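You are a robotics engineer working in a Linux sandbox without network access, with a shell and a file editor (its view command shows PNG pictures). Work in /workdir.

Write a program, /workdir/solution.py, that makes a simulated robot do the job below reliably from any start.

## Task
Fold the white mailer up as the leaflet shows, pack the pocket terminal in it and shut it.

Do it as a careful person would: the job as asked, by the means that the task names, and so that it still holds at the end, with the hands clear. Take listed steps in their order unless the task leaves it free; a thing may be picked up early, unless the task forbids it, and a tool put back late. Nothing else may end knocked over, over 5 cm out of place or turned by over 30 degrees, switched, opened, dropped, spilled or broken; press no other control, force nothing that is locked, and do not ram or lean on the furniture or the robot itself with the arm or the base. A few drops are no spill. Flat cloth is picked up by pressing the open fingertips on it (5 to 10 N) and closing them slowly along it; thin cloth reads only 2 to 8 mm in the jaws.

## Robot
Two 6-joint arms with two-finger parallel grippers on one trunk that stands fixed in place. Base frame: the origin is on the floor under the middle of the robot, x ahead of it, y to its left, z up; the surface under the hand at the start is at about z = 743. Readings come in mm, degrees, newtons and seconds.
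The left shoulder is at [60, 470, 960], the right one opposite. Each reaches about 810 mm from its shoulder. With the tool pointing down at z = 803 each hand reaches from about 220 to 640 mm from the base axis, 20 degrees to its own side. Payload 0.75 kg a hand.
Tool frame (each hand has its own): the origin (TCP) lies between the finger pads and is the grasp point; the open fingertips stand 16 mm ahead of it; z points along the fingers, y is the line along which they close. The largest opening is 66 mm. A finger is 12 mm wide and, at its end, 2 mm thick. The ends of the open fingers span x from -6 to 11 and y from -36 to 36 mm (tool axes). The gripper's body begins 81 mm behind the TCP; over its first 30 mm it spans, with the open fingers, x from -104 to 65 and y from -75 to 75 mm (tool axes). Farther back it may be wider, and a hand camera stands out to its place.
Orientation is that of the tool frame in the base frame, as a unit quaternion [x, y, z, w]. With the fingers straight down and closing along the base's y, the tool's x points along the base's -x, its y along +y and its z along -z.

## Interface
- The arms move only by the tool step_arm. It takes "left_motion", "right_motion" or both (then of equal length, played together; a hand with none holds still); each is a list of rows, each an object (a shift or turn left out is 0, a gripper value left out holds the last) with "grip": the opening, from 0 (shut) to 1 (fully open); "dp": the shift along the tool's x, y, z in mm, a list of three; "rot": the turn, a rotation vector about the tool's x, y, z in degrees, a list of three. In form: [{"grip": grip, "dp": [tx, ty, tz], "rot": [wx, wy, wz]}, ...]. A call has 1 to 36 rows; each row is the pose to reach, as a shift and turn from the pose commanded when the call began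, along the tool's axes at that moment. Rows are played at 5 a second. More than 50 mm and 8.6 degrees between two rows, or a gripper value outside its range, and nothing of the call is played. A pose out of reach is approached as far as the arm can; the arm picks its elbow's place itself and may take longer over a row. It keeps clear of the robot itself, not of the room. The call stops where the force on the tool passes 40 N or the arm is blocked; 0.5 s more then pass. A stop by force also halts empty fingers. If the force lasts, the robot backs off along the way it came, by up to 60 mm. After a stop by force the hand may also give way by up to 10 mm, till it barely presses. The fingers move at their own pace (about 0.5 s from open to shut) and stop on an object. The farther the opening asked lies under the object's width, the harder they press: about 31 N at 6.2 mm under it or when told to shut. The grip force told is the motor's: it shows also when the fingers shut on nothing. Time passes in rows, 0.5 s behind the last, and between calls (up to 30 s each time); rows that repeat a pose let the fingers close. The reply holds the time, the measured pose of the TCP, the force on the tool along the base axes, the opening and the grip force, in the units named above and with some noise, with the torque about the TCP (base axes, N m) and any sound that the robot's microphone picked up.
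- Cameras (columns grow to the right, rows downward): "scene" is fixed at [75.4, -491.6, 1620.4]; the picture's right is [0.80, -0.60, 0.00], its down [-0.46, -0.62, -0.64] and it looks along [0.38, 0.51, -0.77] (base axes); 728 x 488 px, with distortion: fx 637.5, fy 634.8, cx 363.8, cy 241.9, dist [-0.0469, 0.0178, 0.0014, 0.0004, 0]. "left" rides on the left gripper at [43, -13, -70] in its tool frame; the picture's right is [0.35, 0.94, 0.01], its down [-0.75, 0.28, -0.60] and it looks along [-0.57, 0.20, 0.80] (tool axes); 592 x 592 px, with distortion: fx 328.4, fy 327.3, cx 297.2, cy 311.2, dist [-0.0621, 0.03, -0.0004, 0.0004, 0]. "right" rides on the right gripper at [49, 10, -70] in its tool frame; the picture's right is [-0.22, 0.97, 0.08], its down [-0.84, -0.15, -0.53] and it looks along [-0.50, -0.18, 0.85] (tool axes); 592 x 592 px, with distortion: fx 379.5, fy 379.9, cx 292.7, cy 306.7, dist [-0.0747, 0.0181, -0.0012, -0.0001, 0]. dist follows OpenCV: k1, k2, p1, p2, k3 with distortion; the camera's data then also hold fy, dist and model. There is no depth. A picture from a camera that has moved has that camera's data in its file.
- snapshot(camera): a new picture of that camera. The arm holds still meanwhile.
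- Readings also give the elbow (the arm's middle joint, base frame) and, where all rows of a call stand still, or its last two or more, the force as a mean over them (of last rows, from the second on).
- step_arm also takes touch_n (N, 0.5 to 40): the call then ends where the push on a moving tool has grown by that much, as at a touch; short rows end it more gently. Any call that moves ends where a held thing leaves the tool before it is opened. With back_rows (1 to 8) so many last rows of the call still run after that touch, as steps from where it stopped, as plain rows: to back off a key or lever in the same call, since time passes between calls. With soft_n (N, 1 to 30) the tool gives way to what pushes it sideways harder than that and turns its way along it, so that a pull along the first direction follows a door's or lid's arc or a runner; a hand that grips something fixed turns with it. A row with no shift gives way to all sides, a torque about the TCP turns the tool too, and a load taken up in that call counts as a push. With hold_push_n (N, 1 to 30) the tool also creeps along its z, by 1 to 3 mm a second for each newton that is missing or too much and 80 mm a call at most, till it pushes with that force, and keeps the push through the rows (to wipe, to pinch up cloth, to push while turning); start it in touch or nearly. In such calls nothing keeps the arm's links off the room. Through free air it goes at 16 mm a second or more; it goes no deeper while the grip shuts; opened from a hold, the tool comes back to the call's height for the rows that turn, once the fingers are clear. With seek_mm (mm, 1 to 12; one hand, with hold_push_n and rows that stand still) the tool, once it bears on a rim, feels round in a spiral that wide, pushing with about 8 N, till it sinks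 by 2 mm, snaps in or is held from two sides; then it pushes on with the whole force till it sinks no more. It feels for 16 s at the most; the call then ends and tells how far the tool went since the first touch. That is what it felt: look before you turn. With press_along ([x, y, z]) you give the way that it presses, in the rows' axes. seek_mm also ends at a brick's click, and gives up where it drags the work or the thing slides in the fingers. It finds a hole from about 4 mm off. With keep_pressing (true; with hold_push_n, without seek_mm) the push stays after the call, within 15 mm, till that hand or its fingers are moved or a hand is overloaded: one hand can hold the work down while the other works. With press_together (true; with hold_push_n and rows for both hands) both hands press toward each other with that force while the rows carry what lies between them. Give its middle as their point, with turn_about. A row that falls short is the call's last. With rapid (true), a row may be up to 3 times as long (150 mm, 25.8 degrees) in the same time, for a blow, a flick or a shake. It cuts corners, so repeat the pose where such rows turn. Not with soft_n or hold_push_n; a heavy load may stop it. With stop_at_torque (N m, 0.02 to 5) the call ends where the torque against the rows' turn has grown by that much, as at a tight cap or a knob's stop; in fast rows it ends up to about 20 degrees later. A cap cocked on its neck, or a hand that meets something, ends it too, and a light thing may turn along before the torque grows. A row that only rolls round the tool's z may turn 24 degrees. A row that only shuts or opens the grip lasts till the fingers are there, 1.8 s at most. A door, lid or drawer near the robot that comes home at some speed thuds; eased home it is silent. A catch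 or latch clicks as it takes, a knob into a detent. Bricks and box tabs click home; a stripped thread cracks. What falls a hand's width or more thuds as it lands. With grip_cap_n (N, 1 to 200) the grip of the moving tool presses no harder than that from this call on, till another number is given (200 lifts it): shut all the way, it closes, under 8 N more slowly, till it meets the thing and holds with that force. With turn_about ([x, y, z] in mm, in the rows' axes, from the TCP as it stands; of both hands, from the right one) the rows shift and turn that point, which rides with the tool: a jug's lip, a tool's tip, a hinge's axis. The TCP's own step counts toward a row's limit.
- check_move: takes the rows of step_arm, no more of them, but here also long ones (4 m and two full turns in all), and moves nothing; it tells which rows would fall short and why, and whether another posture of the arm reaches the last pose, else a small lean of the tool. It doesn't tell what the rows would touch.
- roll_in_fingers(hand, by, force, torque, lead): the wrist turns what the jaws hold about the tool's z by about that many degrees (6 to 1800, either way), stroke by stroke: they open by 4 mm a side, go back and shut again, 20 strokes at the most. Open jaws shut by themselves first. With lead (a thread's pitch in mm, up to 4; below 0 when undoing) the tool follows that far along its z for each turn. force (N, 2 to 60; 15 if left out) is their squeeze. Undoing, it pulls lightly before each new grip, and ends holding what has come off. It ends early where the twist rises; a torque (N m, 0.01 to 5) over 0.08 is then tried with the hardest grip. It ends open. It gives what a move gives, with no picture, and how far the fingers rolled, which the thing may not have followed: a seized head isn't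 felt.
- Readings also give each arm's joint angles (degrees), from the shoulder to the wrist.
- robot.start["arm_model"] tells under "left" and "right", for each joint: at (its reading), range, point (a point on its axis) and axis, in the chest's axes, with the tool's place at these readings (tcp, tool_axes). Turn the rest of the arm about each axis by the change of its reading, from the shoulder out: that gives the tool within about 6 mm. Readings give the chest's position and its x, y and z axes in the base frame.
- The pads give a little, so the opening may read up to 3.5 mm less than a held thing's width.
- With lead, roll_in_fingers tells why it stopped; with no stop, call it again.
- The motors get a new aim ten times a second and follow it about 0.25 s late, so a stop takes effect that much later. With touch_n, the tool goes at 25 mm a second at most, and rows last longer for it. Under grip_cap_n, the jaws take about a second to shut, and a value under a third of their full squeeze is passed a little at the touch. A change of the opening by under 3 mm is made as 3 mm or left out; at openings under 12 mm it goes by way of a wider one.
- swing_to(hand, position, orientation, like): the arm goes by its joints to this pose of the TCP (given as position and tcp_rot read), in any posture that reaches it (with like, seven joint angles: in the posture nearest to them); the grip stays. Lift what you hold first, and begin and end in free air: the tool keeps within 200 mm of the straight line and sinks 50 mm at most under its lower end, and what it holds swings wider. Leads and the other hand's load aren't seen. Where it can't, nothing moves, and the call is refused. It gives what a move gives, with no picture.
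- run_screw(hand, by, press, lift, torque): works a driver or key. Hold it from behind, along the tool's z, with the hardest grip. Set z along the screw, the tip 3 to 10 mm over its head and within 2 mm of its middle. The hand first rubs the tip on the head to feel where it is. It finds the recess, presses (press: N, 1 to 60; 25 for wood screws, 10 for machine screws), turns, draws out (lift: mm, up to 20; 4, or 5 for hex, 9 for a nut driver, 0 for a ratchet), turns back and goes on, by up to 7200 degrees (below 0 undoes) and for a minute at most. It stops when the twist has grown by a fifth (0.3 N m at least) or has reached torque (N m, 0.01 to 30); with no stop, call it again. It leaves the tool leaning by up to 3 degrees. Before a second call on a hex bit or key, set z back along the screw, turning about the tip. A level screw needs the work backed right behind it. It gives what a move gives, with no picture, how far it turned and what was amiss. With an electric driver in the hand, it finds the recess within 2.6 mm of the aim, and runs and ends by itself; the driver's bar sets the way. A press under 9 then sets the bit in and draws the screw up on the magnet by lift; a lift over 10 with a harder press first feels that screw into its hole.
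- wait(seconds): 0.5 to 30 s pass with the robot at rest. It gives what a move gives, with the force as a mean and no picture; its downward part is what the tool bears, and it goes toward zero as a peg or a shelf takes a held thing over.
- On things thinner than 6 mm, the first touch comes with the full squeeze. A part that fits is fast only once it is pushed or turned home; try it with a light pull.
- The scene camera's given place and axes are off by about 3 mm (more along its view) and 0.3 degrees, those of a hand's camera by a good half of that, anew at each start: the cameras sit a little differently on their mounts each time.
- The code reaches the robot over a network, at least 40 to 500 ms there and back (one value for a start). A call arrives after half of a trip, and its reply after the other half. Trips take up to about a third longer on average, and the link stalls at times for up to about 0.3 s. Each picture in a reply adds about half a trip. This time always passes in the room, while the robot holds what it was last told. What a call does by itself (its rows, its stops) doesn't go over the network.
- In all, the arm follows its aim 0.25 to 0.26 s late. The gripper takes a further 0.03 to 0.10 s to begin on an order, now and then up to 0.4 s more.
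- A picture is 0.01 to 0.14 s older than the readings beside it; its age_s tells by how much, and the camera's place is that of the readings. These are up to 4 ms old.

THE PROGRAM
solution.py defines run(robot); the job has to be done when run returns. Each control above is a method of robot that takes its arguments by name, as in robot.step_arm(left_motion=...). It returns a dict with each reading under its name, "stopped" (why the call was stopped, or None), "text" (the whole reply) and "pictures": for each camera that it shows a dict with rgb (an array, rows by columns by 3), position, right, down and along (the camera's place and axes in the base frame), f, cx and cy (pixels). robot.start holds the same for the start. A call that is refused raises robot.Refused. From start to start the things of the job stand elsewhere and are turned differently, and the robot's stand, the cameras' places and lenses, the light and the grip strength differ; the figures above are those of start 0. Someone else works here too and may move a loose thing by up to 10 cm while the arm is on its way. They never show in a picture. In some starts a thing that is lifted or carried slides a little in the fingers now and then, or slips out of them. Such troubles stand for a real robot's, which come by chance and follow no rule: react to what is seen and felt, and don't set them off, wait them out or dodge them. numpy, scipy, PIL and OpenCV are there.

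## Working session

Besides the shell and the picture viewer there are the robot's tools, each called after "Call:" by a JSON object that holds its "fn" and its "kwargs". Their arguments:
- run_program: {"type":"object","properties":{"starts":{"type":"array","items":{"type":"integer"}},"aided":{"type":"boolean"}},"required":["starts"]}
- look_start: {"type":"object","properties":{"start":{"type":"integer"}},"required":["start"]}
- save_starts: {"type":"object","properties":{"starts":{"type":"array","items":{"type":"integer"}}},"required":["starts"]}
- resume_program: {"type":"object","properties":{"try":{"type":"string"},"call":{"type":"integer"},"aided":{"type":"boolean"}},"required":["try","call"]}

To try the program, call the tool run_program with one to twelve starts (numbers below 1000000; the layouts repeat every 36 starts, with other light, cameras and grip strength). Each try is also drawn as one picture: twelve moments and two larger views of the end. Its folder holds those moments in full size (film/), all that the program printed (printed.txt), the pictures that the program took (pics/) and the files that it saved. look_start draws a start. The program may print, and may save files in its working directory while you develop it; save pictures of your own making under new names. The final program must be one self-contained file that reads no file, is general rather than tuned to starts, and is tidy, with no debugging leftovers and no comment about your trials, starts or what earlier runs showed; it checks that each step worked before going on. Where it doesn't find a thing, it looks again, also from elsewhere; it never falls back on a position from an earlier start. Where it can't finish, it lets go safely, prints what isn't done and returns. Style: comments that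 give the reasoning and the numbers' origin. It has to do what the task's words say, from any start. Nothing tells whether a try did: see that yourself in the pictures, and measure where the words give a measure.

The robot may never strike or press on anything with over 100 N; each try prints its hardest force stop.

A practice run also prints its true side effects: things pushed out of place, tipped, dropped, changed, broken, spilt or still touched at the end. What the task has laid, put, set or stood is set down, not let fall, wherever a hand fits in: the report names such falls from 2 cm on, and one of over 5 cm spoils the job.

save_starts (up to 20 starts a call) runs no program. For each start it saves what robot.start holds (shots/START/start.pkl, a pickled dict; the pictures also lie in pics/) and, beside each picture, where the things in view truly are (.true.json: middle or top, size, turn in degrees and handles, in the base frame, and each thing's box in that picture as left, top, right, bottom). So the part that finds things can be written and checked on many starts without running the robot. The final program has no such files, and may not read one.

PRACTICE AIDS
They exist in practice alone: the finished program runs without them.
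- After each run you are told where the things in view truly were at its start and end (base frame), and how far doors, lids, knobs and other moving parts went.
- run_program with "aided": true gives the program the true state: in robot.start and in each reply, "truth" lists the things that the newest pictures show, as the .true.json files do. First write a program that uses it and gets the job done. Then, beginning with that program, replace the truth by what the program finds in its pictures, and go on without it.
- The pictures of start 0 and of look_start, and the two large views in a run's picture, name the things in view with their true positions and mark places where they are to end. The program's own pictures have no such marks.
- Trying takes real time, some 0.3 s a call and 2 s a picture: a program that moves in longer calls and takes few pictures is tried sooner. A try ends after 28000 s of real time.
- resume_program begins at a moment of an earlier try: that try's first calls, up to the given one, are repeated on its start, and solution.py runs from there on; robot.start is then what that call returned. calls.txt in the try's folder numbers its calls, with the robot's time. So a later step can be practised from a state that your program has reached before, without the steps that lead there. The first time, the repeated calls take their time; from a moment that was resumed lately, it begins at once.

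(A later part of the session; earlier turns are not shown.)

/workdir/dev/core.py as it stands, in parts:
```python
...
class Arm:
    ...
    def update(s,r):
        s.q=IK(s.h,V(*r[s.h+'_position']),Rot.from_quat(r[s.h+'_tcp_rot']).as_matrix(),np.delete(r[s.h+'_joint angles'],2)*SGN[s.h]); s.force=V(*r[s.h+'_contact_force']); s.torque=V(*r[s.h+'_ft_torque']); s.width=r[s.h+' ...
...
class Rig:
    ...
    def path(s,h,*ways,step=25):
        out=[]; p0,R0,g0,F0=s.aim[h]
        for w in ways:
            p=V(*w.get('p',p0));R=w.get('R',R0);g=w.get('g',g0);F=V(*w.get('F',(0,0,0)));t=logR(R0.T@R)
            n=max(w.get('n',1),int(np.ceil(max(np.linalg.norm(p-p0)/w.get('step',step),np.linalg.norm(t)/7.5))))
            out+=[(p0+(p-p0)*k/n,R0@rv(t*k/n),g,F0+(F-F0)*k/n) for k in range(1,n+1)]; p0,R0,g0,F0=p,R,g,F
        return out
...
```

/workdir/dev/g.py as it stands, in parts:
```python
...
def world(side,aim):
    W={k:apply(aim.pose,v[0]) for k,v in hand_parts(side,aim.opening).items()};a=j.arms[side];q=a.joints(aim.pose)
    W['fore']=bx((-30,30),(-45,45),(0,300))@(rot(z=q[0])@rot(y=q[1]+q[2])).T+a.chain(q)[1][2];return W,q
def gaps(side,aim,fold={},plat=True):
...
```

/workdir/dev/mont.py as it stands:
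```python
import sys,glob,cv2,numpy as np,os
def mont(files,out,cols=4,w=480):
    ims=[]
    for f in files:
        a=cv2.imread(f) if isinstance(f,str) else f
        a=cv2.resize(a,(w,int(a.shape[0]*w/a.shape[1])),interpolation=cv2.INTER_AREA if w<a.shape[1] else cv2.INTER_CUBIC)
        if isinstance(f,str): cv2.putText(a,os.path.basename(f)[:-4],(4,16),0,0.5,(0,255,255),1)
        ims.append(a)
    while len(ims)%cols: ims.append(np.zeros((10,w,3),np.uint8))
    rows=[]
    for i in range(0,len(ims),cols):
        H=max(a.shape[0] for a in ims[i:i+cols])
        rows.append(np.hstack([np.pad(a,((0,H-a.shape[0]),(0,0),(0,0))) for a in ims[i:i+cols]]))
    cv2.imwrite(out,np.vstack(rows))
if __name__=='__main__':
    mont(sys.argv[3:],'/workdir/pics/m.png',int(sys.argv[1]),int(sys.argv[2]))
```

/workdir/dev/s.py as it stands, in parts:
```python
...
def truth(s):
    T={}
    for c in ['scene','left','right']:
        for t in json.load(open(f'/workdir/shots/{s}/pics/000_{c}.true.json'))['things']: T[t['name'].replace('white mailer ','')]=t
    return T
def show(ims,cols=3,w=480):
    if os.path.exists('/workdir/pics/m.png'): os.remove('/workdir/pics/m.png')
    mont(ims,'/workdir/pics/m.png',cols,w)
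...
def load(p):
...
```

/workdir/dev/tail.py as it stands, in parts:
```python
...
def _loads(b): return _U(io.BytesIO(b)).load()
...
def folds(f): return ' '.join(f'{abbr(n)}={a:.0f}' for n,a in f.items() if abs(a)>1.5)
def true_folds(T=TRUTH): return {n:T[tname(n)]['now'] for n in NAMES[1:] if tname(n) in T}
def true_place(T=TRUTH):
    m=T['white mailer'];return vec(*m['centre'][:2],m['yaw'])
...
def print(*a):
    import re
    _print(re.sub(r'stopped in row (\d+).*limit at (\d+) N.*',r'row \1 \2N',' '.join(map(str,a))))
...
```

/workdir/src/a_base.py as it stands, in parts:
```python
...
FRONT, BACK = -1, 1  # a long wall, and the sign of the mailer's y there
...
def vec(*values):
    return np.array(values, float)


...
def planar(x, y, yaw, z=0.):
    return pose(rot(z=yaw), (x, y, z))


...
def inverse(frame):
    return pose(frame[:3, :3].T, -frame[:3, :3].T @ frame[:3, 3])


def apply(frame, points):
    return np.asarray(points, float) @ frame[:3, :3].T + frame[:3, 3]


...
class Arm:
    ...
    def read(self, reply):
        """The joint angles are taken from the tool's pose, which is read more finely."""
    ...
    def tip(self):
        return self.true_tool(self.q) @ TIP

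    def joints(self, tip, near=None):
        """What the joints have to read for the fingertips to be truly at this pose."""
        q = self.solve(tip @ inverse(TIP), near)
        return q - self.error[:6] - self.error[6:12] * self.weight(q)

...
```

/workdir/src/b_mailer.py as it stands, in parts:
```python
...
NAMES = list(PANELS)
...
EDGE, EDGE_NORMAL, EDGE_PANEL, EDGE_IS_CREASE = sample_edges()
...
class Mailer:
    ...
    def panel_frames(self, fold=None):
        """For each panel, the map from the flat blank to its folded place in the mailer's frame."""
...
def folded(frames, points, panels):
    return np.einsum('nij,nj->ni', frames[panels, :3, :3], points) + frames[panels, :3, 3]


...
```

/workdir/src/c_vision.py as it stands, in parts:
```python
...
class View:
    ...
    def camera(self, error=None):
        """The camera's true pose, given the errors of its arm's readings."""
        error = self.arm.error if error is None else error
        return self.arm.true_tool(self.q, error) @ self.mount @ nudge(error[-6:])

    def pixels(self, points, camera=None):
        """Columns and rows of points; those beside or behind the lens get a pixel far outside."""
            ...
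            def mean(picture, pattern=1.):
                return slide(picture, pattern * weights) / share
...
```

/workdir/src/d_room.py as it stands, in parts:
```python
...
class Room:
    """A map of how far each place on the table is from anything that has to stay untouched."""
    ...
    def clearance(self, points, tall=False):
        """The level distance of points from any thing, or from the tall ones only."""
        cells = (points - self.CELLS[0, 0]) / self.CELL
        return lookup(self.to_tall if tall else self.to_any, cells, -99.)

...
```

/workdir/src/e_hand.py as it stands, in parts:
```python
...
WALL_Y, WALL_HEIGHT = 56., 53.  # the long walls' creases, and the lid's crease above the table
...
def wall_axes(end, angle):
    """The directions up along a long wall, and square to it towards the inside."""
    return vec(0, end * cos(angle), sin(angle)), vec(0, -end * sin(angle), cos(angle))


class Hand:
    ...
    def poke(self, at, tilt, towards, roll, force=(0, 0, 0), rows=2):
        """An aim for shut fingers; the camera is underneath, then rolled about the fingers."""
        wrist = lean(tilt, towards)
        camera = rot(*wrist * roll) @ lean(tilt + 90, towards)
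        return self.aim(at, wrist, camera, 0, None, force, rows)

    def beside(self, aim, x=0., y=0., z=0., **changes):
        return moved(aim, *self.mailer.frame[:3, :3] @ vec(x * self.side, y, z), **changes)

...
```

Call:
{"fn": "resume_program", "kwargs": {"try": "087_start226", "call": 156, "aided": true}}

```text
start 226: the program ran to its end; ended at 395 s after 119 calls; force stops 0; side effects: none; picture: runs/088_start226/film.png
truly, at the start (base frame, mm): white mailer middle [351.0, 158.0, 748.0], turned -90.0 degrees; pocket terminal middle [478.0, -152.0, 760.0], turned 125.0 degrees; white mailer inside top [355.0, 158.0, 749.0], turned -90.0 degrees; white mailer left outer wall middle [351.0, 280.0, 748.0], turned to 0.0 degrees (shut 90.0, open 0.0); white mailer left wall top middle [351.0, 308.0, 748.0], turned to 0.0 degrees (shut 90.0, open 0.0); white mailer left front ear middle [271.0, 276.0, 748.0], turned to -0.0 degrees (shut 90.0, open 0.0); white mailer left back ear middle [432.0, 275.0, 748.0], turned to 0.0 degrees (shut 90.0, open 0.0); white mailer front wall middle [269.0, 158.0, 748.0], turned to 0.0 degrees (shut 90.0, open 0.0); white mailer left inner wall middle [351.0, 336.0, 748.0], turned to 0.0 degrees (shut 90.0, open 0.0); white mailer back wall middle [433.0, 158.0, 748.0], turned to -0.0 degrees (shut 90.0, open 0.0); white mailer left lid wing middle [516.0, 264.0, 748.0], turned to 0.0 degrees (shut 90.0, open 0.0); white mailer right inner wall middle [350.0, -20.0, 748.0], turned to 0.0 degrees (shut 90.0, open 0.0); white mailer lid middle [514.0, 157.0, 748.0], turned to -0.0 degrees (shut 90.0, open 0.0); white mailer right wall top middle [350.0, 7.0, 748.0], turned to 0.0 degrees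 (shut 90.0, open 0.0); white mailer right front ear middle [270.0, 40.0, 748.0], turned to -0.0 degrees (shut 90.0, open 0.0); white mailer right outer wall middle [350.0, 36.0, 748.0], turned to 0.0 degrees (shut 90.0, open 0.0)
truly, at the end (base frame, mm): white mailer middle [362.0, 54.0, 748.0], turned -88.0 degrees; pocket terminal middle [531.0, -226.0, 760.0], turned 0.0 degrees; white mailer inside top [366.0, 54.0, 749.0], turned -88.0 degrees; white mailer right lid wing middle [439.0, -50.0, 855.0], turned to -0.6 degrees (shut 90.0, open 0.0); white mailer left lid wing middle [438.0, 162.0, 854.0], turned to -25.6 degrees (shut 90.0, open 0.0); white mailer left back ear middle [416.0, 174.0, 772.0], turned to 1.6 degrees (shut 90.0, open 0.0); white mailer right back ear middle [427.0, -61.0, 772.0], turned to -1.1 degrees (shut 90.0, open 0.0); white mailer tuck flap middle [445.0, 57.0, 930.0], turned to -0.0 degrees (shut 90.0, open 0.0); white mailer lid middle [434.0, 57.0, 853.0], turned to 0.9 degrees (shut 90.0, open 0.0); white mailer right wall top middle [369.0, -96.0, 748.0], turned to -0.6 degrees (shut 90.0, open 0.0); white mailer left wall top middle [356.0, 204.0, 748.0], turned to 1.3 degrees (shut 90.0, open 0.0); white mailer left inner wall middle [355.0, 232.0, 749.0], turned to 1.1 degrees (shut 90.0, open 0.0); white mailer right inner wall middle [370.0, -124.0, 748.0], turned to 0.5 degrees (shut 90.0, open 0.0); white mailer left outer wall middle [357.0, 176.0, 748.0], turned to 0.0 degrees (shut 90.0, open 0.0); white mailer right outer wall middle [367.0, -68.0, 748.0], turned to 0.0 degrees (shut 90.0, open 0.0); white mailer left front ear middle [289.0, 166.0, 771.0], turned to -25.3 degrees (shut 90.0, open 0.0)
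truly, parts that move: white mailer left outer wall turns from 90 (shut) to 0 (open) degrees: 0 at the start, -2.8 to 0.4 on the way, 0 at the end; white mailer left wall top turns from 90 (shut) to 0 (open) degrees: 0 at the start, 0 to 1.4 on the way, 1.3 at the end; white mailer left front ear turns from 90 (shut) to 0 (open) degrees: -0 at the start, -55 to -0 on the way, -25.3 at the end; white mailer left back ear turns from 90 (shut) to 0 (open) degrees: 0 at the start, -6.4 to 17.2 on the way, 1.6 at the end; white mailer front wall turns from 90 (shut) to 0 (open) degrees: 0 at the start, 0 to 156.5 on the way, 86.7 at the end; white mailer left inner wall turns from 90 (shut) to 0 (open) degrees: 0 at the start, 0 to 1.1 on the way, 1.1 at the end; white mailer back wall turns from 90 (shut) to 0 (open) degrees: -0 at the start, -0 to 142.8 on the way, 81 at the end; white mailer left lid wing turns from 90 (shut) to 0 (open) degrees: 0 at the start, -54.7 to 0.6 on the way, -25.6 at the end
=8 RLW=0 [ 0 -1  0]
21 r [162   0   3] [ 0 -1  0] F [ 0  1 14] w66 FW=87 BW=44 L=-0? LLW=0 LFE=-25 LBE=8 RLW=0 [ 0 -1  0]
25 r [162   0   3] [ 0 -1  0] F [ 0  1 23] w66 FW=87 BW=44 L=-0? LLW=0 LFE=-25 LBE=8 RLW=0 [ 0 -1  0]
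30 l [-238  108   91] [-3  1 -1] F [ 0 -3  1] w0 FW=87 BW=44 L=-0? LLW=0 LFE=-25? LBE=8 RLW=0 [ 0 -1  0]
34 l [-198  108   41] [ 1 -2 -1] F [-1 -3  2] w0 FW=87 BW=44 L=-0? LLW=0 LFE=-25? LBE=8 RLW=0 [ 0 -1  0]
38 l [-118  108   21] [ 1 -1 -1] F [-1 -3  1] w0 FW=87? BW=44 L=-0 LLW=0 LFE=-25? LBE=8 RLW=0 [ 0 -1  0]
42 l [-105   93   45] [-1 -2 -3] F [ 1  4 -2] w0 FW=87? BW=46 L=-0 LLW=1 LFE=-25? LBE=11 RLW=0 [ 0 -1  0]
46 l [-88  84  59] [-9  5 -2] F [-3  1  0] w0 FW=87? BW=49 L=-0 LLW=-0 LFE=-25? LBE=13 RLW=0 [ 0 -2  0]
50 l [-77  70  68] [-18  11  -3] F [-6  4  1] w0 FW=87? BW=60 L=-1 LLW=-9 LFE=-25? LBE=17 RLW=0 [ 0 -2  0]
54 l [-70  54  70] [-21  14  -2] F [-6  6  0] w0 FW=87? BW=95 L=0 LLW=-54 LFE=-25? LBE=12 RLW=0 [ 0 -2  0]
58 l [-70  39  66] [-9  9 -1] F [0 8 0] w0 FW=87? BW=105 L=-4 LLW=-52 LFE=-25? LBE=12 RLW=-2 [-3 -2  1]
62 l [-70  25  58] [-15  13  -2] F [-3  7  0] w0 FW=87? BW=108 L=-9 LLW=-53 LFE=-25? LBE=12 RLW=-5 [-8 -1  2]
66 l [-70  13  48] [-3 -3 -5] F [ 1  5 -1] w0 FW=87? BW=132 L=1 LLW=-27 LFE=-25 LBE=2 RLW=-1 [-9  0  3]
70 l [-70   4  37] [-2  1 -1] F [3 5 1] w0 FW=87? BW=142 L=1 LLW=-27 LFE=-25 LBE=-5 RLW=-1 [-9  0  3]
75 l [-70  16  51] [-1 -3 -3] F [-2 -2  1] w0 FW=87? BW=126 L=1 LLW=-27 LFE=-25 LBE=1 RLW=-1 [-9  0  3]
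79 l [-70  30  61] [-1 -3 -2] F [-1 -1  1] w0 FW=87? BW=110 L=1 LLW=-27 LFE=-25 LBE=2 RLW=-1 [-9  0  3]
83 l [-70  47  69] [ 0 -4 -1] F [ 0 -2  0] w0 FW=87? BW=93 L=1 LLW=-26 LFE=-25? LBE=2 RLW=-1 [-9  0  3]
87 l [-71  67  70] [-3  1  0] F [-1 -4  2] w0 FW=87? BW=81 L=1 LLW=-26 LFE=-25? LBE=2 RLW=-1 [-9  0  3]
91 l [-77  87  64] [-2  1  1] F [-2 -3  1] w0 FW=87? BW=81 L=1 LLW=-26 LFE=-25? LBE=2 RLW=-1 [-9  0  3]
95 l [-167   87   84] [-3  1 -3] F [ 1  4 -2] w0 FW=87 BW=81 L=1? LLW=-26 LFE=-25? LBE=2 RLW=-1 [-9  0  3]
99 l [-227   87  144] [-2  0 -2] F [ 1  4 -2] w66 FW=87 BW=81 L=1 LLW=-26 LFE=-25? LBE=2 RLW=-1 [-9  0  3]
103 r [162   0  13] [ 2 -4 -3] F [-1  0 -2] w66 FW=87 BW=81 L=1 LLW=-26 LFE=-25? LBE=2 RLW=-1 [-9  0  2]
107 r [162   0  68] [ 0 -2 -1] F [ 0 -1 -2] w66 FW=87 BW=81 L=1 LLW=-26 LFE=-25? LBE=2 RLW=-1 [-9  0  2]
111 r [190   0 113] [ 1  0 -1] F [-2  2  0] w66 FW=87? BW=81? L=1 LLW=-26 LFE=-25? LBE=2 RLW=-1 [-9  0  2]
119 T [363  52 -88] q72 BW=80 LLW=0(-26) LBE=2  
END
cpu 4 MB 209
```

```bash
cd /workdir/dev && cat v.py && python v.py 088 3 520 39-54,left,scene 2>&1 | tail -3
```

```text
# v.py run cols width [lognumbers | camera name]  -> pics/m.png from the log's pictures
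import sys,glob,pickle,cv2,os,numpy as np
sys.path.insert(0,'/workdir/dev')
from mont import mont
if os.path.exists('/workdir/pics/m.png'): os.remove('/workdir/pics/m.png')
d=sorted(glob.glob('/workdir/runs/*'))[-1] if sys.argv[1]=='-' else sorted(glob.glob(f'/workdir/runs/{sys.argv[1]}*'))[0]
log=pickle.load(open(d+'/log.pkl','rb'));ims=[];sel=sys.argv[4:]
def want(i): return any(x==str(i) or ('-' in x and int(x.split('-')[0])<=i<=int(x.split('-')[1])) for x in sel if x[0].isdigit()) or not any(x[0].isdigit() for x in sel)
cams=[x for x in sel if not x[0].isdigit()]
for i,l in enumerate(log):
    for c,p in l['r'].get('pictures',{}).items():
        if want(i+1) and (not cams or c in cams):
            a=p['rgb']; a=cv2.imdecode(a,1) if a.ndim<3 else a
            a=a[...,::-1].copy();cv2.putText(a,f"{i+1} {c}",(4,28),0,1,(0,255,255),2);ims.append(a)
print(d,len(ims));mont(ims,'/workdir/pics/m.png',int(sys.argv[2]),int(sys.argv[3]))
    def want(i): return any(x==str(i) or ('-' in x and int(x.split('-')[0])<=i<=int(x.split('-')[1])) for x in sel if x[0].isdigit()) or not any(x[0].isdigit() for x in sel)
                                                                                ~~~^^^^^^^^^^^^^^^^^
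ValueError: invalid literal for int() with base 10: '54,left,scene'
```

View /workdir/pics/m.png

```text
The path /workdir/pics/m.png does not exist. Please provide a valid path.
```

```bash
cd /workdir/dev && python v.py 088 3 500 39-61 left 2>&1 | tail -3
```

```text
/workdir/runs/088_start226 6
```

View /workdir/pics/m.png

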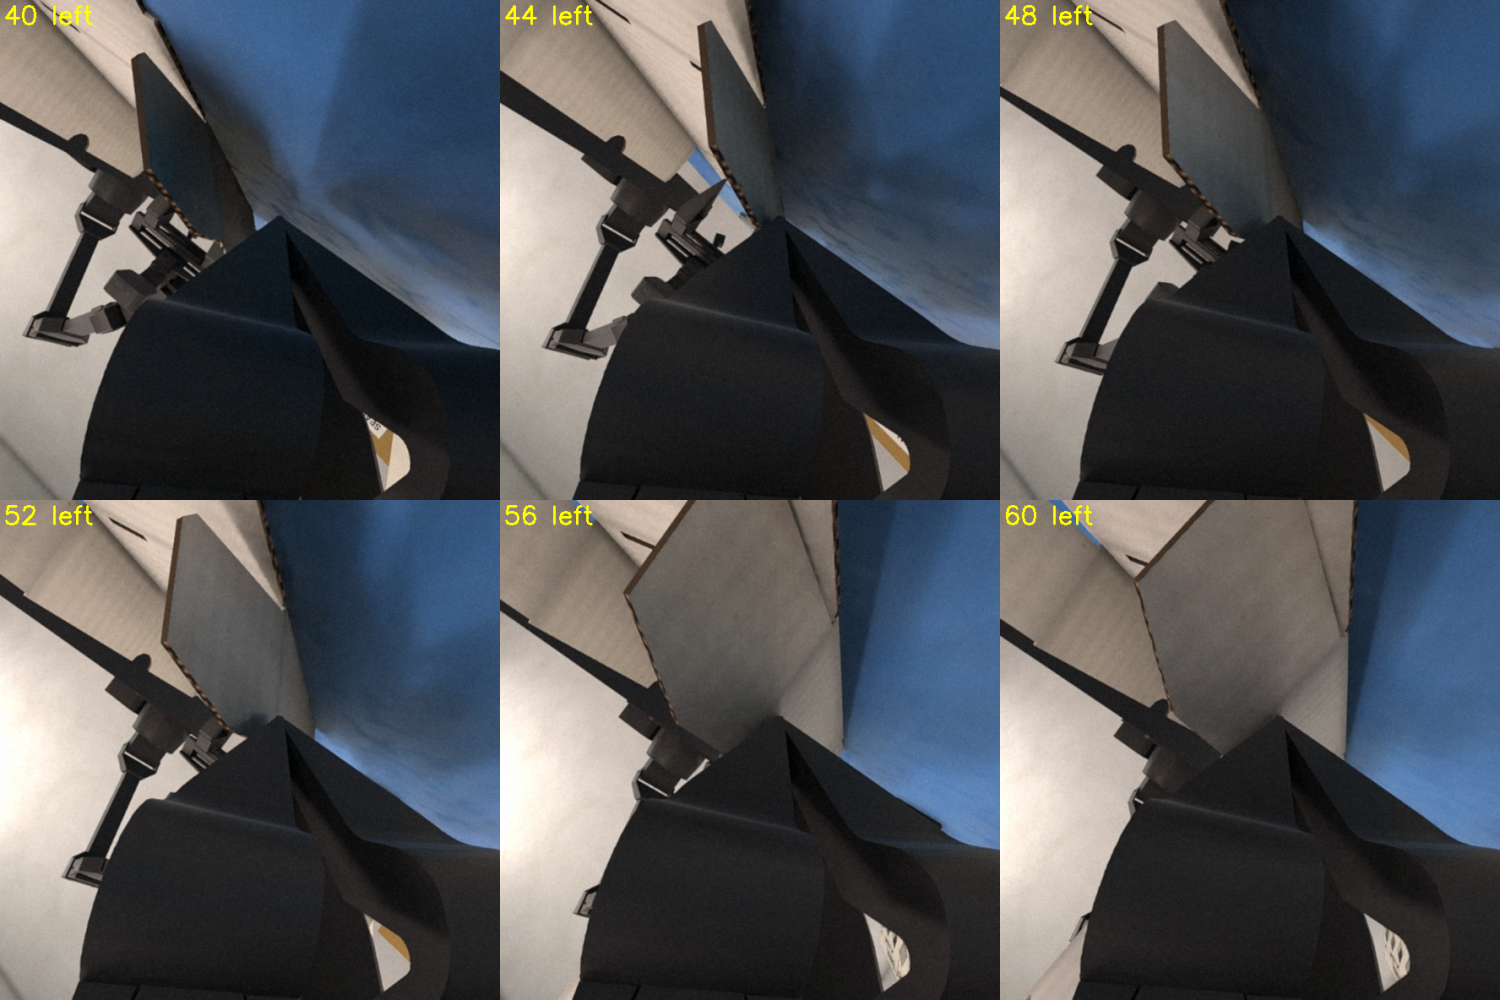

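```bash
cd /workdir/dev && cat > y.py <<'E'
exec(open('s.py').read())
L=load('088');ims=[]
T={}
for n,v,t,j,w in L:
    T.update(t)
    if n in (40,44,48,52,56,60) or n in (47,51,55):
        TT=dict(T)
        for n2,_,t2,_,_ in L:
            if n<n2<=n+1: TT.update(t2)
        v=v();m=j.mailer;tf=true_folds(TT);fr=m.panel_frames(tf)
        B=planar(*(true_place(TT)+j.offset),m.table)
        px=v.pixels(apply(B,folded(fr,EDGE,EDGE_PANEL)))
        im=np.uint8(np.clip(v.rgb**.6*200,0,255))[...,::-1].copy()
        for p,k in zip(px,EDGE_PANEL): cv2.circle(im,tuple(np.int32(p)),1 if v.q is None else 2,(0,0,255) if NAMES[k]==('wing',-1) else (0,255,0),-1)
        a=j.rig.arms[-1];lid=inverse(B@fr[NAMES.index('lid')])
        cv2.circle(im,tuple(np.int32(v.pixels(a.tip()[:3,3]))),3,(255,255,0),-1)
        print(n,folds(tf),'tip in lid',apply(lid,a.tip()[:3,3])-(0,56,0),'axis',-(lid@a.tip())[:3,2].round(2)*100,'x',(lid@a.tip())[:3,0].round(2)*100,'cam',apply(lid,v.camera()[:3,3])-(0,56,0))
        if v.q is None:
            c=np.int32(px.mean(0));im=cv2.resize(im[c[1]-110:c[1]+70,c[0]-100:c[0]+80],(592,592))
        ims.append(im)
show(ims,3,500)
E
python y.py
```

```text
40 FW=87 BW=44 LFE=-25 LBE=8 RFE=-25 tip in lid [-116.8   50.7  -20.6] axis [-80.  60.   2.] x [-56. -74. -38.] cam [-215.3   60.4  -21.2]
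44 FW=87 BW=46 LFE=-25 LBE=11 ROW=2 RFE=-25 tip in lid [-106.2   54.1    4.7] axis [-77.  64.  -2.] x [-59. -72. -38.] cam [-204.9   69.4    1.9]
47 FW=87 BW=49 LFE=-25 LBE=13 ROW=4 RWT=2 RFE=-25 tip in lid [-97.8  63.7  12.9] axis [-72.  69.  -7.] x [-62. -69. -37.] cam [645.7 374.4 542.2]
48 FW=87 BW=49 LFE=-25 LBE=13 ROW=4 RWT=2 RFE=-25 tip in lid [-97.8  63.7  12.9] axis [-72.  69.  -7.] x [-62. -69. -37.] cam [-194.3   85.5    6. ]
51 FW=87 BW=60 LLW=-9 LFE=-25 LBE=17 ROW=4 RWT=2 RFE=-25 tip in lid [-96.1  68.   11.7] axis [-69.  70. -19.] x [-65. -71. -27.] cam [645.7 462.  469.3]
52 FW=87 BW=60 LLW=-9 LFE=-25 LBE=17 ROW=4 RWT=2 RFE=-25 tip in lid [-96.1  68.   11.7] axis [-69.  70. -19.] x [-65. -71. -27.] cam [-191.9   92.7   -0.4]
55 FW=87 BW=95 LLW=-54 LFE=-25 LBE=12 ROW=2 RWT=4 RIW=2 RFE=-25 RBE=-2 tip in lid [-92.3  66.6 -16.6] axis [-65.  49. -58.] x [-68. -72.  15.] cam [645.7 650.1 106.7]
56 FW=87 BW=95 LLW=-54 LFE=-25 LBE=12 ROW=2 RWT=4 RIW=2 RFE=-25 RBE=-2 tip in lid [-92.3  66.6 -16.6] axis [-65.  49. -58.] x [-68. -72.  15.] cam [-170.7   82.1  -36.5]
60 FW=87 BW=105 L=-4 LOW=-2 LLW=-52 LFE=-25 LBE=12 ROW=2 RWT=3 RIW=2 RLW=-2 RFE=-25 RBE=-3 tip in lid [-79.4  63.5 -10.5] axis [-59.  47. -65.] x [-71. -69.  15.] cam [-171.1   80.   -45. ]
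```

View /workdir/pics/m.png

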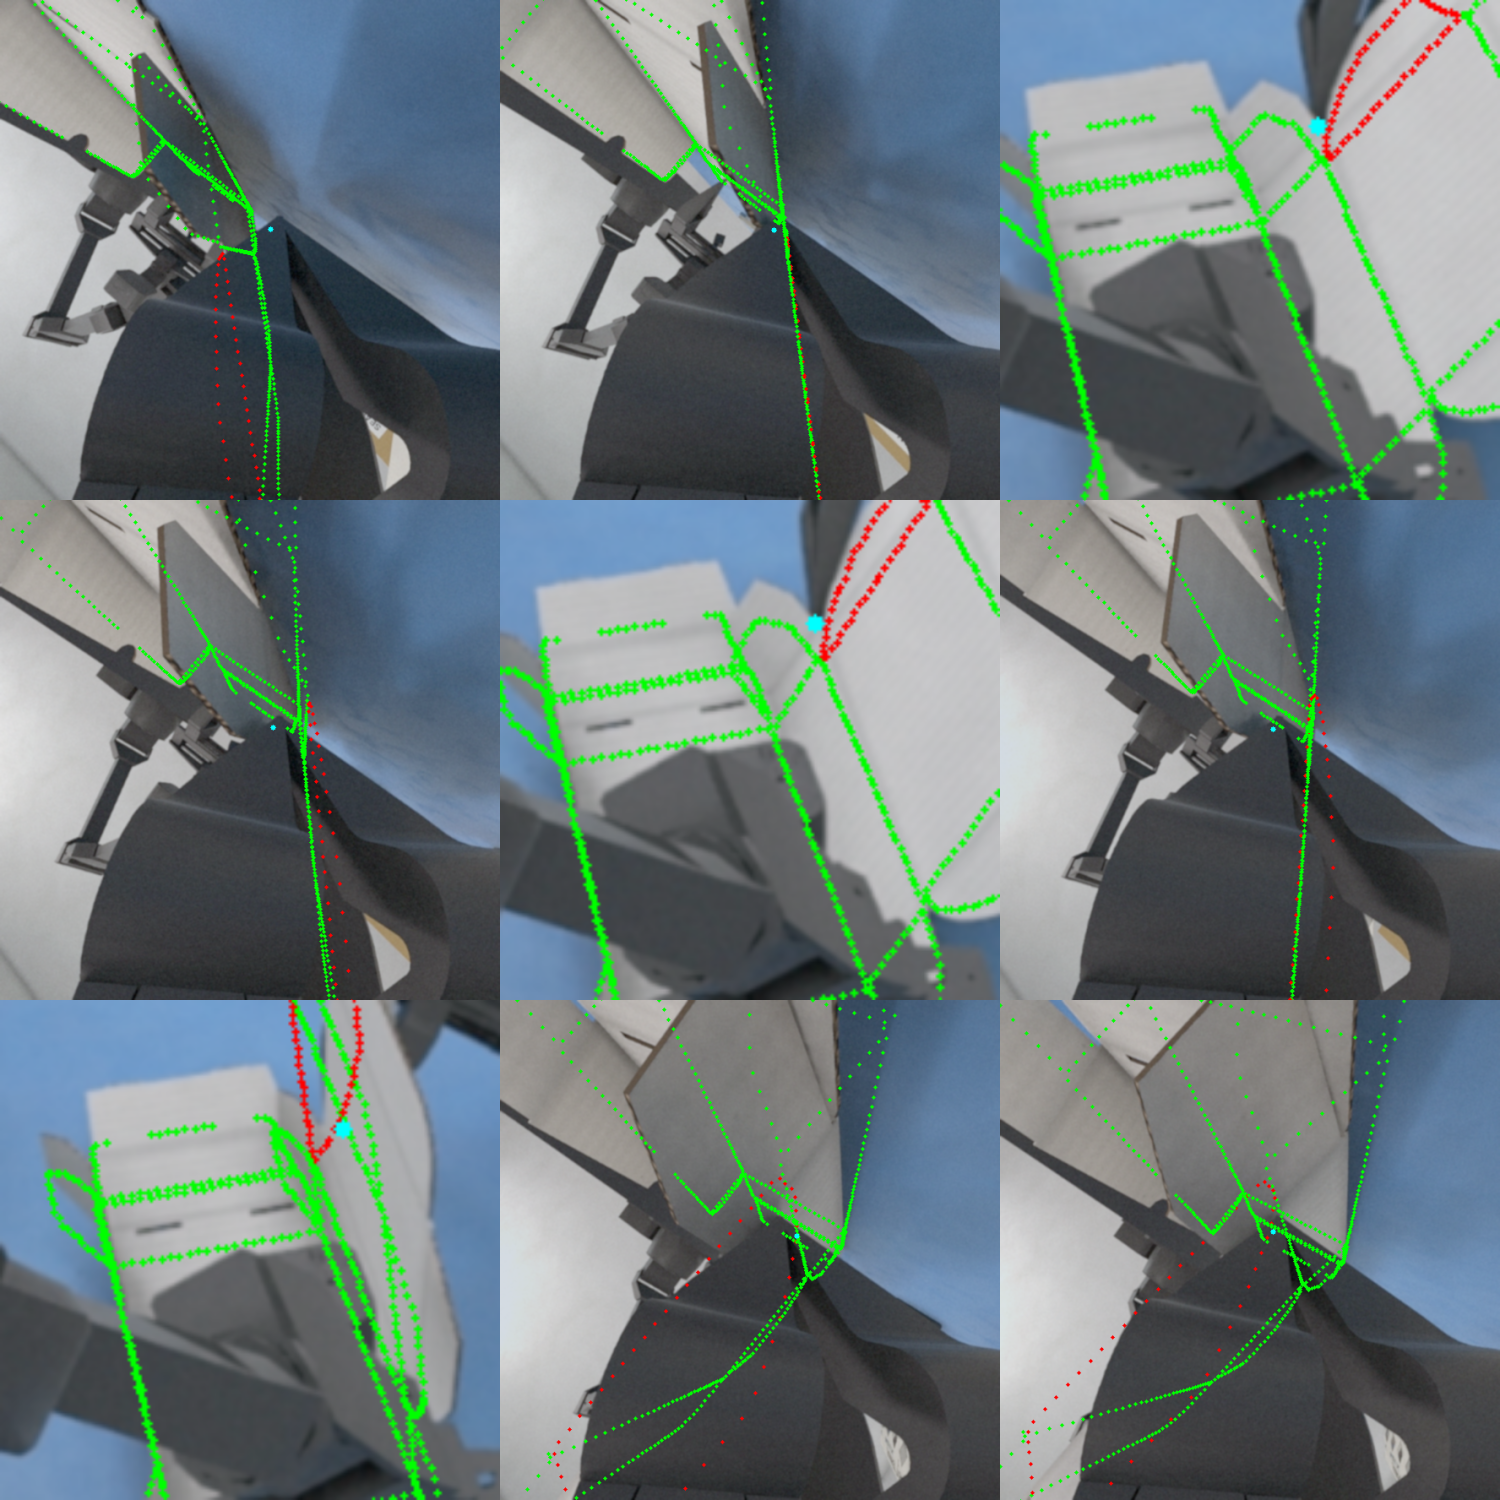

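```bash
cd /workdir/dev && cat d2.py | head -40; cat > y.py <<'E'
exec(open('s.py').read())
T=truth(0);print([k for k in T]);print({k:v for k,v in T.items() if 'leaf' in k})
print(sorted(os.listdir('/workdir/shots'),key=int))
E
python y.py
```

```text
exec(open('dry.py').read().split('if __name__')[0])
dry((362,55,-88))
for p in ((387,55,-88),(350,45,-84),(350,65,-92),(350,65,-84),(398,45,-92),(398,65,-84)): dry(p,False)
['white mailer', 'pocket terminal', 'inside', 'right inner wall', 'right wall top', 'left outer wall', 'left back ear', 'right outer wall', 'left wall top', 'back wall', 'right back ear', 'left inner wall', 'left front ear', 'front wall', 'left lid wing', 'right front ear']
{}
['0', '1', '2', '3', '4', '5', '6', '7', '8', '9', '10', '11', '12', '13', '14', '15', '16', '17', '18', '19', '20', '21', '22', '23', '24', '25', '26', '27', '28', '29', '30', '31', '32', '33', '34', '35', '36', '73', '110', '1011', '5008', '77777']
```

```bash
cd /workdir/dev && cat dry.py; cat > y.py <<'E'
exec(open('s.py').read())
R={}
for d in sorted(glob.glob('/workdir/runs/0[78]*')):
    n=int(d.split('start')[1]);
    if int(os.path.basename(d)[:3])<71 or not os.path.exists(d+'/log.pkl'): continue
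    try: log=pickle.load(open(d+'/log.pkl','rb'))
    except Exception: continue
    j=_loads(log[-1]['state']);del log
    if j.room and j.room.__dict__: R[n%36]=(dict(j.room.__dict__),j.work_place,j.mailer.table)
pickle.dump(R,open('rooms.pkl','wb'));print({k:(list(v[0]),v[1][0]) for k,v in sorted(R.items())})
E
python y.py
```

```text
# dry run of all folding steps at a work place: reach, clearance to table/platform/other hand/panels, footprint
import sys;sys.path.insert(0,'/workdir/dev')
import g,s as N,numpy as np,traceback
from s import *
W={};FOOT=[];CHECK=[True]
def where():
    w=[f.name for f in traceback.extract_stack() if f.filename=='<string>' and f.name not in('move','swing','turn_joints','park','perform','do','fold','attempt','step','<lambda>')];return w[-1] if w else ''
def note(k,d,lim):
    if d<lim: k=(where(),*k);W[k]=min(W.get(k,99),round(d))
def check(P,act):
    j=g.j;Wd={s:g.world(s,a._replace(opening=round(a.opening/6)*6))[0] for s,a in P.items()}
    for k,v in Wd[act].items():
        FOOT.append((where(),apply(inverse(j.mailer.frame),v)))
        if k[0] not in 'tf' or k=='fore': note((act,k,'table'),v[:,2].min()-j.mailer.table,10);note((act,k,'plat'),g.hd(v,g.bx((-200,175),(-605,605),(813,833))),14)
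    for k,v in Wd[-1].items():
        for n,w in Wd[1].items(): note((k,n),g.hd(v,w),20)
mv=Rig.move;tj=Rig.turn_joints;COUNT={};MARG={}
def move(self,arm,aims):
    act=-1 if arm.name=='left' else 1
    for r,q in arm.route(arm.aim,arm.planned,aims):
        m=np.minimum(q-arm.LOWEST,arm.HIGHEST-q)
        if (CHECK[0] or len(CHECK)>1) and m.min()<10: note((act,'joint',int(m.argmin())+1),m.min(),10)
        if abs(q[4])<10: note((act,'sing'),abs(q[4]),10)
        if CHECK[0]: check({act:r,-act:self.arms[-act].aim},act)
    mv(self,arm,aims)
def turn(self,arm,q):
    act=-1 if arm.name=='left' else 1
    if CHECK[0]:
        for r in np.linspace(arm.planned,q,8): check({act:arm.aim._replace(pose=arm.tool(r)@TIP),-act:self.arms[-act].aim},act)
    tj(self,arm,q)
def call(self,c,**a):
    COUNT[c]=COUNT.get(c,0)+1
    for arm in self.arms.values(): arm.q=arm.planned;arm.width=arm.aim.opening or 58
    return dict(stopped=None,text='')
def look(self,e=None):
    self.mailer.fold.update(e or {});return [h.view(apply(self.mailer.frame,(0,15,0))) for h in self.hands.values()]
def attempt(self,goal,step,attempts=1):
    if goal.split()[0] in('finding','putting','bringing','measuring'): return
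    try: step(0)
    except Setback as e: W['FAIL',[f.name for f in traceback.extract_tb(e.__traceback__) if f.name not in('perform','swing','move')][-1],TAG[0]]=str(e).split()[-3][0];[self.rig.park(a) for a in self.rig.arms.values()]
TAG=[''];fo=Job.fold
def fold(self,goal,moves,angles,clicks=0):
    TAG[0]=abbr(list(angles)[0]);fo(self,goal,moves,angles);self.mailer.fold.update({k:v[0] for k,v in angles.items()});self.mailer.place=self.work_place.copy()
Job.fold=fold
Rig.move=move;Rig.turn_joints=turn;Rig.call=call;Rig.picture=lambda*a:None;Job.look=look;Job.attempt=attempt;Job.find_terminal=lambda*a:None
def dry(place,full=True,flat=None):
    W.clear();FOOT.clear();COUNT.clear();CHECK[0]=False
    j=g.j=Job(g.R0);j.arms=j.rig.arms;j.mailer.place=vec(*(flat or place));j.mailer.table=735;j.work_place=vec(*place);j.terminal=vec(400,-330,0);j.room=type('R',(),{'clearance':lambda s,p,tall=0:np.full(len(p),300.)})()
    for a in j.arms.values(): j.rig.park(a)
    j.look();CHECK[0]=full;j.do();print(place,COUNT if full else '',' '.join(f'{"/".join(map(str,k))}={v}' for k,v in W.items()))
if __name__=='__main__':
    dry((355,25,-90))
    for n in dict(FOOT):
        P=np.vstack([p for k,p in FOOT if k==n]);low=P[P[:,2]<38]
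        print(n,'leaflet %.0f'%(P[:,1]-.73*P[:,2]).max(),'' if not len(low) else 'low |x|<%.0f y %.0f..%.0f'%(abs(low[:,0]).max(),low[:,1].min(),low[:,1].max()),end='; ')Traceback (most recent call last):
  File "/workdir/dev/y.py", line 8, in <module>
    j=_loads(log[-1]['state']);del log
             ~~~^^^^
IndexError: list index out of range
```

```bash
cd /workdir/dev && sed -i 's/    j=_loads(log\[-1\]/    if not log: continue\n    j=_loads(log[-1]/' y.py && python y.py; cat g.py | head -60
```

```text
{0: (['to_any', 'to_tall'], np.float64(362.0)), 1: (['to_any', 'to_tall'], np.float64(362.0)), 3: (['to_any', 'to_tall'], np.float64(362.0)), 4: (['to_any', 'to_tall'], np.float64(362.0)), 5: (['to_any', 'to_tall'], np.float64(362.0)), 6: (['to_any', 'to_tall'], np.float64(362.0)), 7: (['distance'], np.float64(362.0)), 8: (['distance'], np.float64(362.0)), 9: (['distance'], np.float64(362.0)), 10: (['to_any', 'to_tall'], np.float64(362.0)), 12: (['to_any', 'to_tall'], np.float64(377.0)), 14: (['distance'], np.float64(362.0)), 15: (['distance'], np.float64(362.0)), 16: (['distance'], np.float64(362.0)), 17: (['distance'], np.float64(362.0)), 18: (['distance'], np.float64(362.0)), 19: (['distance'], np.float64(362.0)), 20: (['distance'], np.float64(362.0)), 21: (['distance'], np.float64(362.0)), 22: (['distance'], np.float64(362.0)), 23: (['to_any', 'to_tall'], np.float64(362.0)), 24: (['distance'], np.float64(362.0)), 25: (['distance'], np.float64(362.0)), 26: (['distance'], np.float64(362.0)), 27: (['distance'], np.float64(362.0)), 28: (['to_any', 'to_tall'], np.float64(362.0)), 29: (['to_any', 'to_tall'], np.float64(362.0)), 30: (['distance'], np.float64(362.0)), 31: (['distance'], np.float64(362.0)), 32: (['distance'], np.float64(362.0)), 33: (['distance'], np.float64(362.0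)), 34: (['to_any', 'to_tall'], np.float64(362.0)), 35: (['distance'], np.float64(362.0))}
# offline clearance checks on the real source
from s import *
from scipy.spatial import ConvexHull
from scipy.optimize import nnls
import itertools
exec('def tname'+open('/workdir/dev/tail.py').read().split('def tname')[1].split('def true_folds')[0])
def bx(x,y,z): return np.array(list(itertools.product(x,y,z)),float)
_H={}
def hand_parts(side,op):
    if (side,op) in _H: return _H[side,op]
    w=op/2;P={}
    for s in(1,-1):
        P['t%+d'%s]=np.vstack([bx((-2,8),(w,w+2.5),(16,)),bx((-7,11.6),(w,w+9),(4,))])*[1,s,1]
        P['f%+d'%s]=np.vstack([bx((-7,11.6),(w,w+9),(4,)),bx((-21,22),(w,w+28),(-30,)),bx((-28,28),(w+2,w+31),(-42,-52))])*[1,s,1]
        P['c%+d'%s]=bx((-21,21),(w+5,w+30),(-52,-72))*[1,s,1]
    P['rail']=bx((-21,21),(-79,79),(-71,-98));P['cam']=bx((20,65),(-30,5),(-68,-95))*[1,-side,1]
    P['motor']=bx((-38,30),(-35,35),(-86,-140));P['d405']=bx((-112,-35),(-23,23),(-95,-140));P['wrist']=bx((-32,32),(-36,36),(-140,-225))
    _H[side,op]={k:(v-TIP[:3,3],np.unique(np.round(ConvexHull(v-TIP[:3,3]).equations,5),axis=0)) for k,v in P.items()};return _H[side,op]
class R0:
    start=start(0)
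j=Job(R0);j.arms=j.rig.arms;j.mailer.place=vec(360,25,-90);A=lambda s,at,w,c,*a,**k:j.hands[s].aim(at,w,vec(*c),*a,**k)
AB={abbr(n):n for n in NAMES[1:]}
_F,_FP=sample_faces(8);PTS=np.r_[_F,EDGE];PP=np.r_[_FP,EDGE_PANEL]
def hd(A,B):
    if np.linalg.norm(np.maximum(0,np.maximum(A.min(0)-B.max(0),B.min(0)-A.max(0))))>40: return 40.
    M=np.vstack([np.hstack([A.T,-B.T]),1e4*np.r_[np.ones(len(A)),np.zeros(len(B))],1e4*np.r_[np.zeros(len(A)),np.ones(len(B))]])
    return nnls(M,vec(0,0,0,1e4,1e4),maxiter=2000)[1]
def world(side,aim):
    W={k:apply(aim.pose,v[0]) for k,v in hand_parts(side,aim.opening).items()};a=j.arms[side];q=a.joints(aim.pose)
    W['fore']=bx((-30,30),(-45,45),(0,300))@(rot(z=q[0])@rot(y=q[1]+q[2])).T+a.chain(q)[1][2];return W,q
def gaps(side,aim,fold={},plat=True):
    m=j.mailer;fr=m.panel_frames({AB.get(k,k):v for k,v in fold.items()});P=apply(inverse(aim.pose)@m.frame,folded(fr,PTS,PP));G={}
    for k,(v,E) in hand_parts(side,aim.opening).items():
        d=(P@E[:,:3].T+E[:,3]).max(1);o=np.full(len(NAMES),99.);np.minimum.at(o,PP,d)
        for i,n in enumerate(NAMES): G[k,'B' if i==0 else abbr(n)]=o[i]
        G[k,'table']=apply(aim.pose,v)[:,2].min()-m.table
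    if plat:
        for k,v in world(side,aim)[0].items(): G[k,'plat']=hd(v,bx((-200,175),(-605,605),(813,833)))
    return G
def ck(l=None,r=None,tag='',lim=10,**fold):
    o=[str(tag)]
    for s,a in((-1,l),(1,r)):
        if a: q=j.arms[s].joints(a.pose);o+=['LR'[s>0]+str(np.round(q).astype(int))+'!'*(not j.arms[s].allows(q))]+[f'{k}/{n}={d:.0f}' for (k,n),d in gaps(s,a,fold).items() if d<(lim if k[0] not in'tf' else 2)]
    if l and r:
        for k,v in world(-1,l)[0].items():
            for n,w in world(1,r)[0].items():
                d=hd(v,w)
                if d<25: o.append(f'l.{k}/r.{n}={d:.0f}')
    print(*o)
def render(l=None,r=None,views=((0,90),(90,0),(0,0),(-40,30)),sc=.8,W=400,**fold):
    m=j.mailer;fr=m.panel_frames({AB.get(k,k):v for k,v in fold.items()});ims=[]
    S=[((255,255,255),[apply(fr[i],[(x,y,z) for z in(0,1.6) for x,y in p.outline]) for i,p in enumerate(PANELS.values())])]
    for s,a,c in((-1,l,(255,140,80)),(1,r,(80,140,255))):
        if a: S.append((c,[apply(inverse(m.frame),v) for v in world(s,a)[0].values()]))
    for az,el in views:
        R=(rot(z=az)@rot(-el)).T;im=np.full((W,W,3),60,np.uint8);Z=np.full((W,W),1e9);uu,vv=np.meshgrid((np.arange(W)-W/2)/sc,(W/2-np.arange(W))/sc)
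        for col,P in S:
            for v in P:
                Y=(v-[0,30,80])@R.T;H=ConvexHull(Y)
                for s,e in zip(H.simplices,H.equations):
```

```bash
cd /workdir/dev && cat > y.py <<'E'
from g import *
import g
R=pickle.load(open('rooms.pkl','rb'))
h=j.hands[-1];m=j.mailer;m.table=740
def mk(table,roll=-30):
    table=np.array(table)
    def at(angle,gap=0.):
        along,inward=wall_axes(BACK,angle)
        x,up,*posture=(np.interp(angle,table[:,0],c) for c in table.T[1:])
        return h.poke(vec(x,WALL_Y,0)+up*along-(3+gap)*inward,*posture,roll)
    return at
def ev(table,gap,roll=-30):
    at=mk(table,roll);print(table,gap,roll)
    c=[]
    for k,(d,wp,t) in R.items():
        r=Room.__new__(Room);r.to_any=d.get('to_any',d.get('distance'));m.place=wp+(6,0,0)
        b=at(44,gap);P=np.vstack([v for a in (h.beside(b,80,0,20),b,at(55),at(68)) for n,v in world(-1,a)[0].items() if n!='fore'])
        c.append(round((r.clearance(P)+.7*(P[:,2]-m.table)).min()))
    print(' room',sorted(c)[:12])
    o=[]
    for p in((362,55,-88),(377,55,-88),(391,45,-92),(391,45,-84),(401,55,-88)):
        m.place=vec(*p);b=at(40,gap);o.append(round(min((np.minimum(q-h.arm.LOWEST,h.arm.HIGHEST-q)).min() for q in [h.arm.joints(a.pose) for a in(b,at(55),at(68),at(81),at(94),at(80,16))])))
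    print(' joints',o);m.place=vec(365,55,-88)
    for rest in(40,48,60,75):
        b=at(rest,gap);G=[gaps(-1,h.beside(b,80*s,0,20*s),dict(BW=rest,FW=87),False) for s in np.linspace(0,1,9)]
        print(' rest',rest,{n:round(min(g_[k] for g_ in G for k in g_ if k[1]==n)) for n in('LLW','LBE','L','table')},end='')
    print()
    for a in(45,55,68,81,94,110):
        for w in range(a-10,a+40):
            G=gaps(-1,at(a),dict(BW=w,FW=87),False);k=min(G,key=G.get)
            if G[k]>-.3 and w>=a-3:break
        print(' ',a,'wall',w,k,'%.0f'%G[k],'rail %.0f'%min(v for k,v in G.items() if k[0][0] not in 'tf' and k[1]!='table'),end=';')
    print()
if __name__=='__main__':
  ev(((45, 118, 54, 65, 27), (70, 85, 68, 62, 36), (90, 70, 73, 59, 41),(125, 70, 66, 50, 45), (160, 70, 64, 40, 50)),15)
  ev(((45, 108, 82, 66, 25), (70, 95, 78, 62, 36), (90, 70, 73, 59, 41),(125, 70, 66, 50, 45), (160, 70, 64, 40, 50)),26)
  ev(((45, 112, 85, 72, 22), (70, 98, 80, 66, 34), (90, 70, 73, 59, 41),(125, 70, 66, 50, 45), (160, 70, 64, 40, 50)),22)
E
python y.py
```

```text
((45, 118, 54, 65, 27), (70, 85, 68, 62, 36), (90, 70, 73, 59, 41), (125, 70, 66, 50, 45), (160, 70, 64, 40, 50)) 15 -30
 room [0, 28, 38, 40, 48, 52, 54, 54, 55, 67, 68, 69]
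 joints [11, 9, 1, 10, 4]
 rest 40 {'LLW': 10, 'LBE': 15, 'L': 29, 'table': 5} rest 48 {'LLW': 6, 'LBE': 15, 'L': 25, 'table': 15} rest 60 {'LLW': -5, 'LBE': 16, 'L': 15, 'table': 33} rest 75 {'LLW': 8, 'LBE': 17, 'L': 13, 'table': 53}
  45 wall 42 ('t-1', 'LBE') 2 rail 19;  55 wall 68 ('f-1', 'LLW') 1 rail 15;  68 wall 74 ('f-1', 'LLW') 1 rail 5;  81 wall 82 ('f-1', 'LLW') 1 rail 8;  94 wall 93 ('f-1', 'LLW') 1 rail 12;  110 wall 109 ('t-1', 'L') 0 rail 20;
((45, 108, 82, 66, 25), (70, 95, 78, 62, 36), (90, 70, 73, 59, 41), (125, 70, 66, 50, 45), (160, 70, 64, 40, 50)) 26 -30
 room [-15, 7, 19, 22, 31, 34, 35, 37, 39, 51, 51, 53]
 joints [8, 5, -5, 7, 0]
 rest 40 {'LLW': -1, 'LBE': 33, 'L': 25, 'table': 13} rest 48 {'LLW': 1, 'LBE': 31, 'L': 24, 'table': 25} rest 60 {'LLW': 5, 'LBE': 27, 'L': 24, 'table': 41} rest 75 {'LLW': 18, 'LBE': 24, 'L': 23, 'table': 58}
  45 wall 58 ('f-1', 'LLW') 1 rail 18;  55 wall 66 ('f-1', 'LLW') 0 rail 14;  68 wall 74 ('f-1', 'LLW') 2 rail 9;  81 wall 82 ('f-1', 'LLW') 1 rail 8;  94 wall 93 ('f-1', 'LLW') 1 rail 12;  110 wall 109 ('t-1', 'L') 0 rail 20;
((45, 112, 85, 72, 22), (70, 98, 80, 66, 34), (90, 70, 73, 59, 41), (125, 70, 66, 50, 45), (160, 70, 64, 40, 50)) 22 -30
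 room [-15, 7, 16, 25, 33, 37, 37, 39, 40, 48, 52, 53]
 joints [7, 5, -5, 6, 0]
 rest 40 {'LLW': 3, 'LBE': 32, 'L': 25, 'table': 8} rest 48 {'LLW': 4, 'LBE': 29, 'L': 24, 'table': 20} rest 60 {'LLW': 5, 'LBE': 25, 'L': 20, 'table': 37} rest 75 {'LLW': 16, 'LBE': 24, 'L': 20, 'table': 55}
  45 wall 54 ('f-1', 'LLW') -0 rail 26;  55 wall 63 ('f-1', 'LLW') -0 rail 21;  68 wall 73 ('f-1', 'LLW') 1 rail 15;  81 wall 82 ('f-1', 'LLW') 1 rail 8;  94 wall 93 ('f-1', 'LLW') 1 rail 12;  110 wall 109 ('t-1', 'L') 0 rail 20;
```

```bash
cd /workdir/dev && cat > y2.py <<'E'
from y import *
T=((90, 70, 73, 59, 41),(125, 70, 66, 50, 45), (160, 70, 64, 40, 50))
ev(((45, 116, 92, 70, 18), (70, 100, 84, 64, 33),*T),20)
ev(((45, 114, 90, 76, 16), (70, 100, 84, 66, 32),*T),18)
ev(((45, 114, 90, 76, 16), (70, 100, 84, 66, 32),*T),18,-40)
E
python y2.py
```

```text
((45, 116, 92, 70, 18), (70, 100, 84, 64, 33), (90, 70, 73, 59, 41), (125, 70, 66, 50, 45), (160, 70, 64, 40, 50)) 20 -30
 room [-5, 22, 24, 34, 42, 47, 47, 47, 48, 56, 61, 62]
 joints [11, 9, 1, 10, 4]
 rest 40 {'LLW': 2, 'LBE': 34, 'L': 27, 'table': 17} rest 48 {'LLW': 2, 'LBE': 30, 'L': 26, 'table': 29} rest 60 {'LLW': 3, 'LBE': 28, 'L': 21, 'table': 46} rest 75 {'LLW': 13, 'LBE': 26, 'L': 19, 'table': 61}
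  45 wall 53 ('f-1', 'LLW') 0 rail 32;  55 wall 64 ('f-1', 'LLW') 2 rail 26;  68 wall 74 ('f-1', 'LLW') 2 rail 18;  81 wall 82 ('f-1', 'LLW') 0 rail 8;  94 wall 93 ('f-1', 'LLW') 1 rail 12;  110 wall 109 ('t-1', 'L') 0 rail 20;
((45, 114, 90, 76, 16), (70, 100, 84, 66, 32), (90, 70, 73, 59, 41), (125, 70, 66, 50, 45), (160, 70, 64, 40, 50)) 18 -30
 room [-10, 19, 21, 31, 39, 43, 43, 47, 48, 55, 57, 61]
 joints [9, 7, -1, 8, 3]
 rest 40 {'LLW': 2, 'LBE': 30, 'L': 27, 'table': 8} rest 48 {'LLW': 3, 'LBE': 28, 'L': 26, 'table': 20} rest 60 {'LLW': 3, 'LBE': 27, 'L': 20, 'table': 40} rest 75 {'LLW': 12, 'LBE': 27, 'L': 17, 'table': 59}
  45 wall 53 ('f-1', 'LLW') 0 rail 34;  55 wall 63 ('f-1', 'LLW') 1 rail 27;  68 wall 73 ('f-1', 'LLW') 0 rail 19;  81 wall 82 ('f-1', 'LLW') 0 rail 8;  94 wall 93 ('f-1', 'LLW') 1 rail 12;  110 wall 109 ('t-1', 'L') 0 rail 20;
((45, 114, 90, 76, 16), (70, 100, 84, 66, 32), (90, 70, 73, 59, 41), (125, 70, 66, 50, 45), (160, 70, 64, 40, 50)) 18 -40
 room [-6, 14, 25, 34, 42, 46, 46, 46, 48, 55, 59, 61]
 joints [9, 7, -1, 8, 3]
 rest 40 {'LLW': 3, 'LBE': 28, 'L': 27, 'table': 0} rest 48 {'LLW': 4, 'LBE': 31, 'L': 26, 'table': 13} rest 60 {'LLW': 5, 'LBE': 30, 'L': 20, 'table': 33} rest 75 {'LLW': 12, 'LBE': 29, 'L': 17, 'table': 53}
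  45 wall 52 ('f-1', 'LLW') 1 rail 34;  55 wall 62 ('f-1', 'LLW') 1 rail 26;  68 wall 72 ('f-1', 'LLW') 0 rail 18;  81 wall 83 ('f-1', 'LLW') 0 rail 10;  94 wall 93 ('t-1', 'L') 0 rail 11;  110 wall 109 ('t-1', 'L') 0 rail 18;
```

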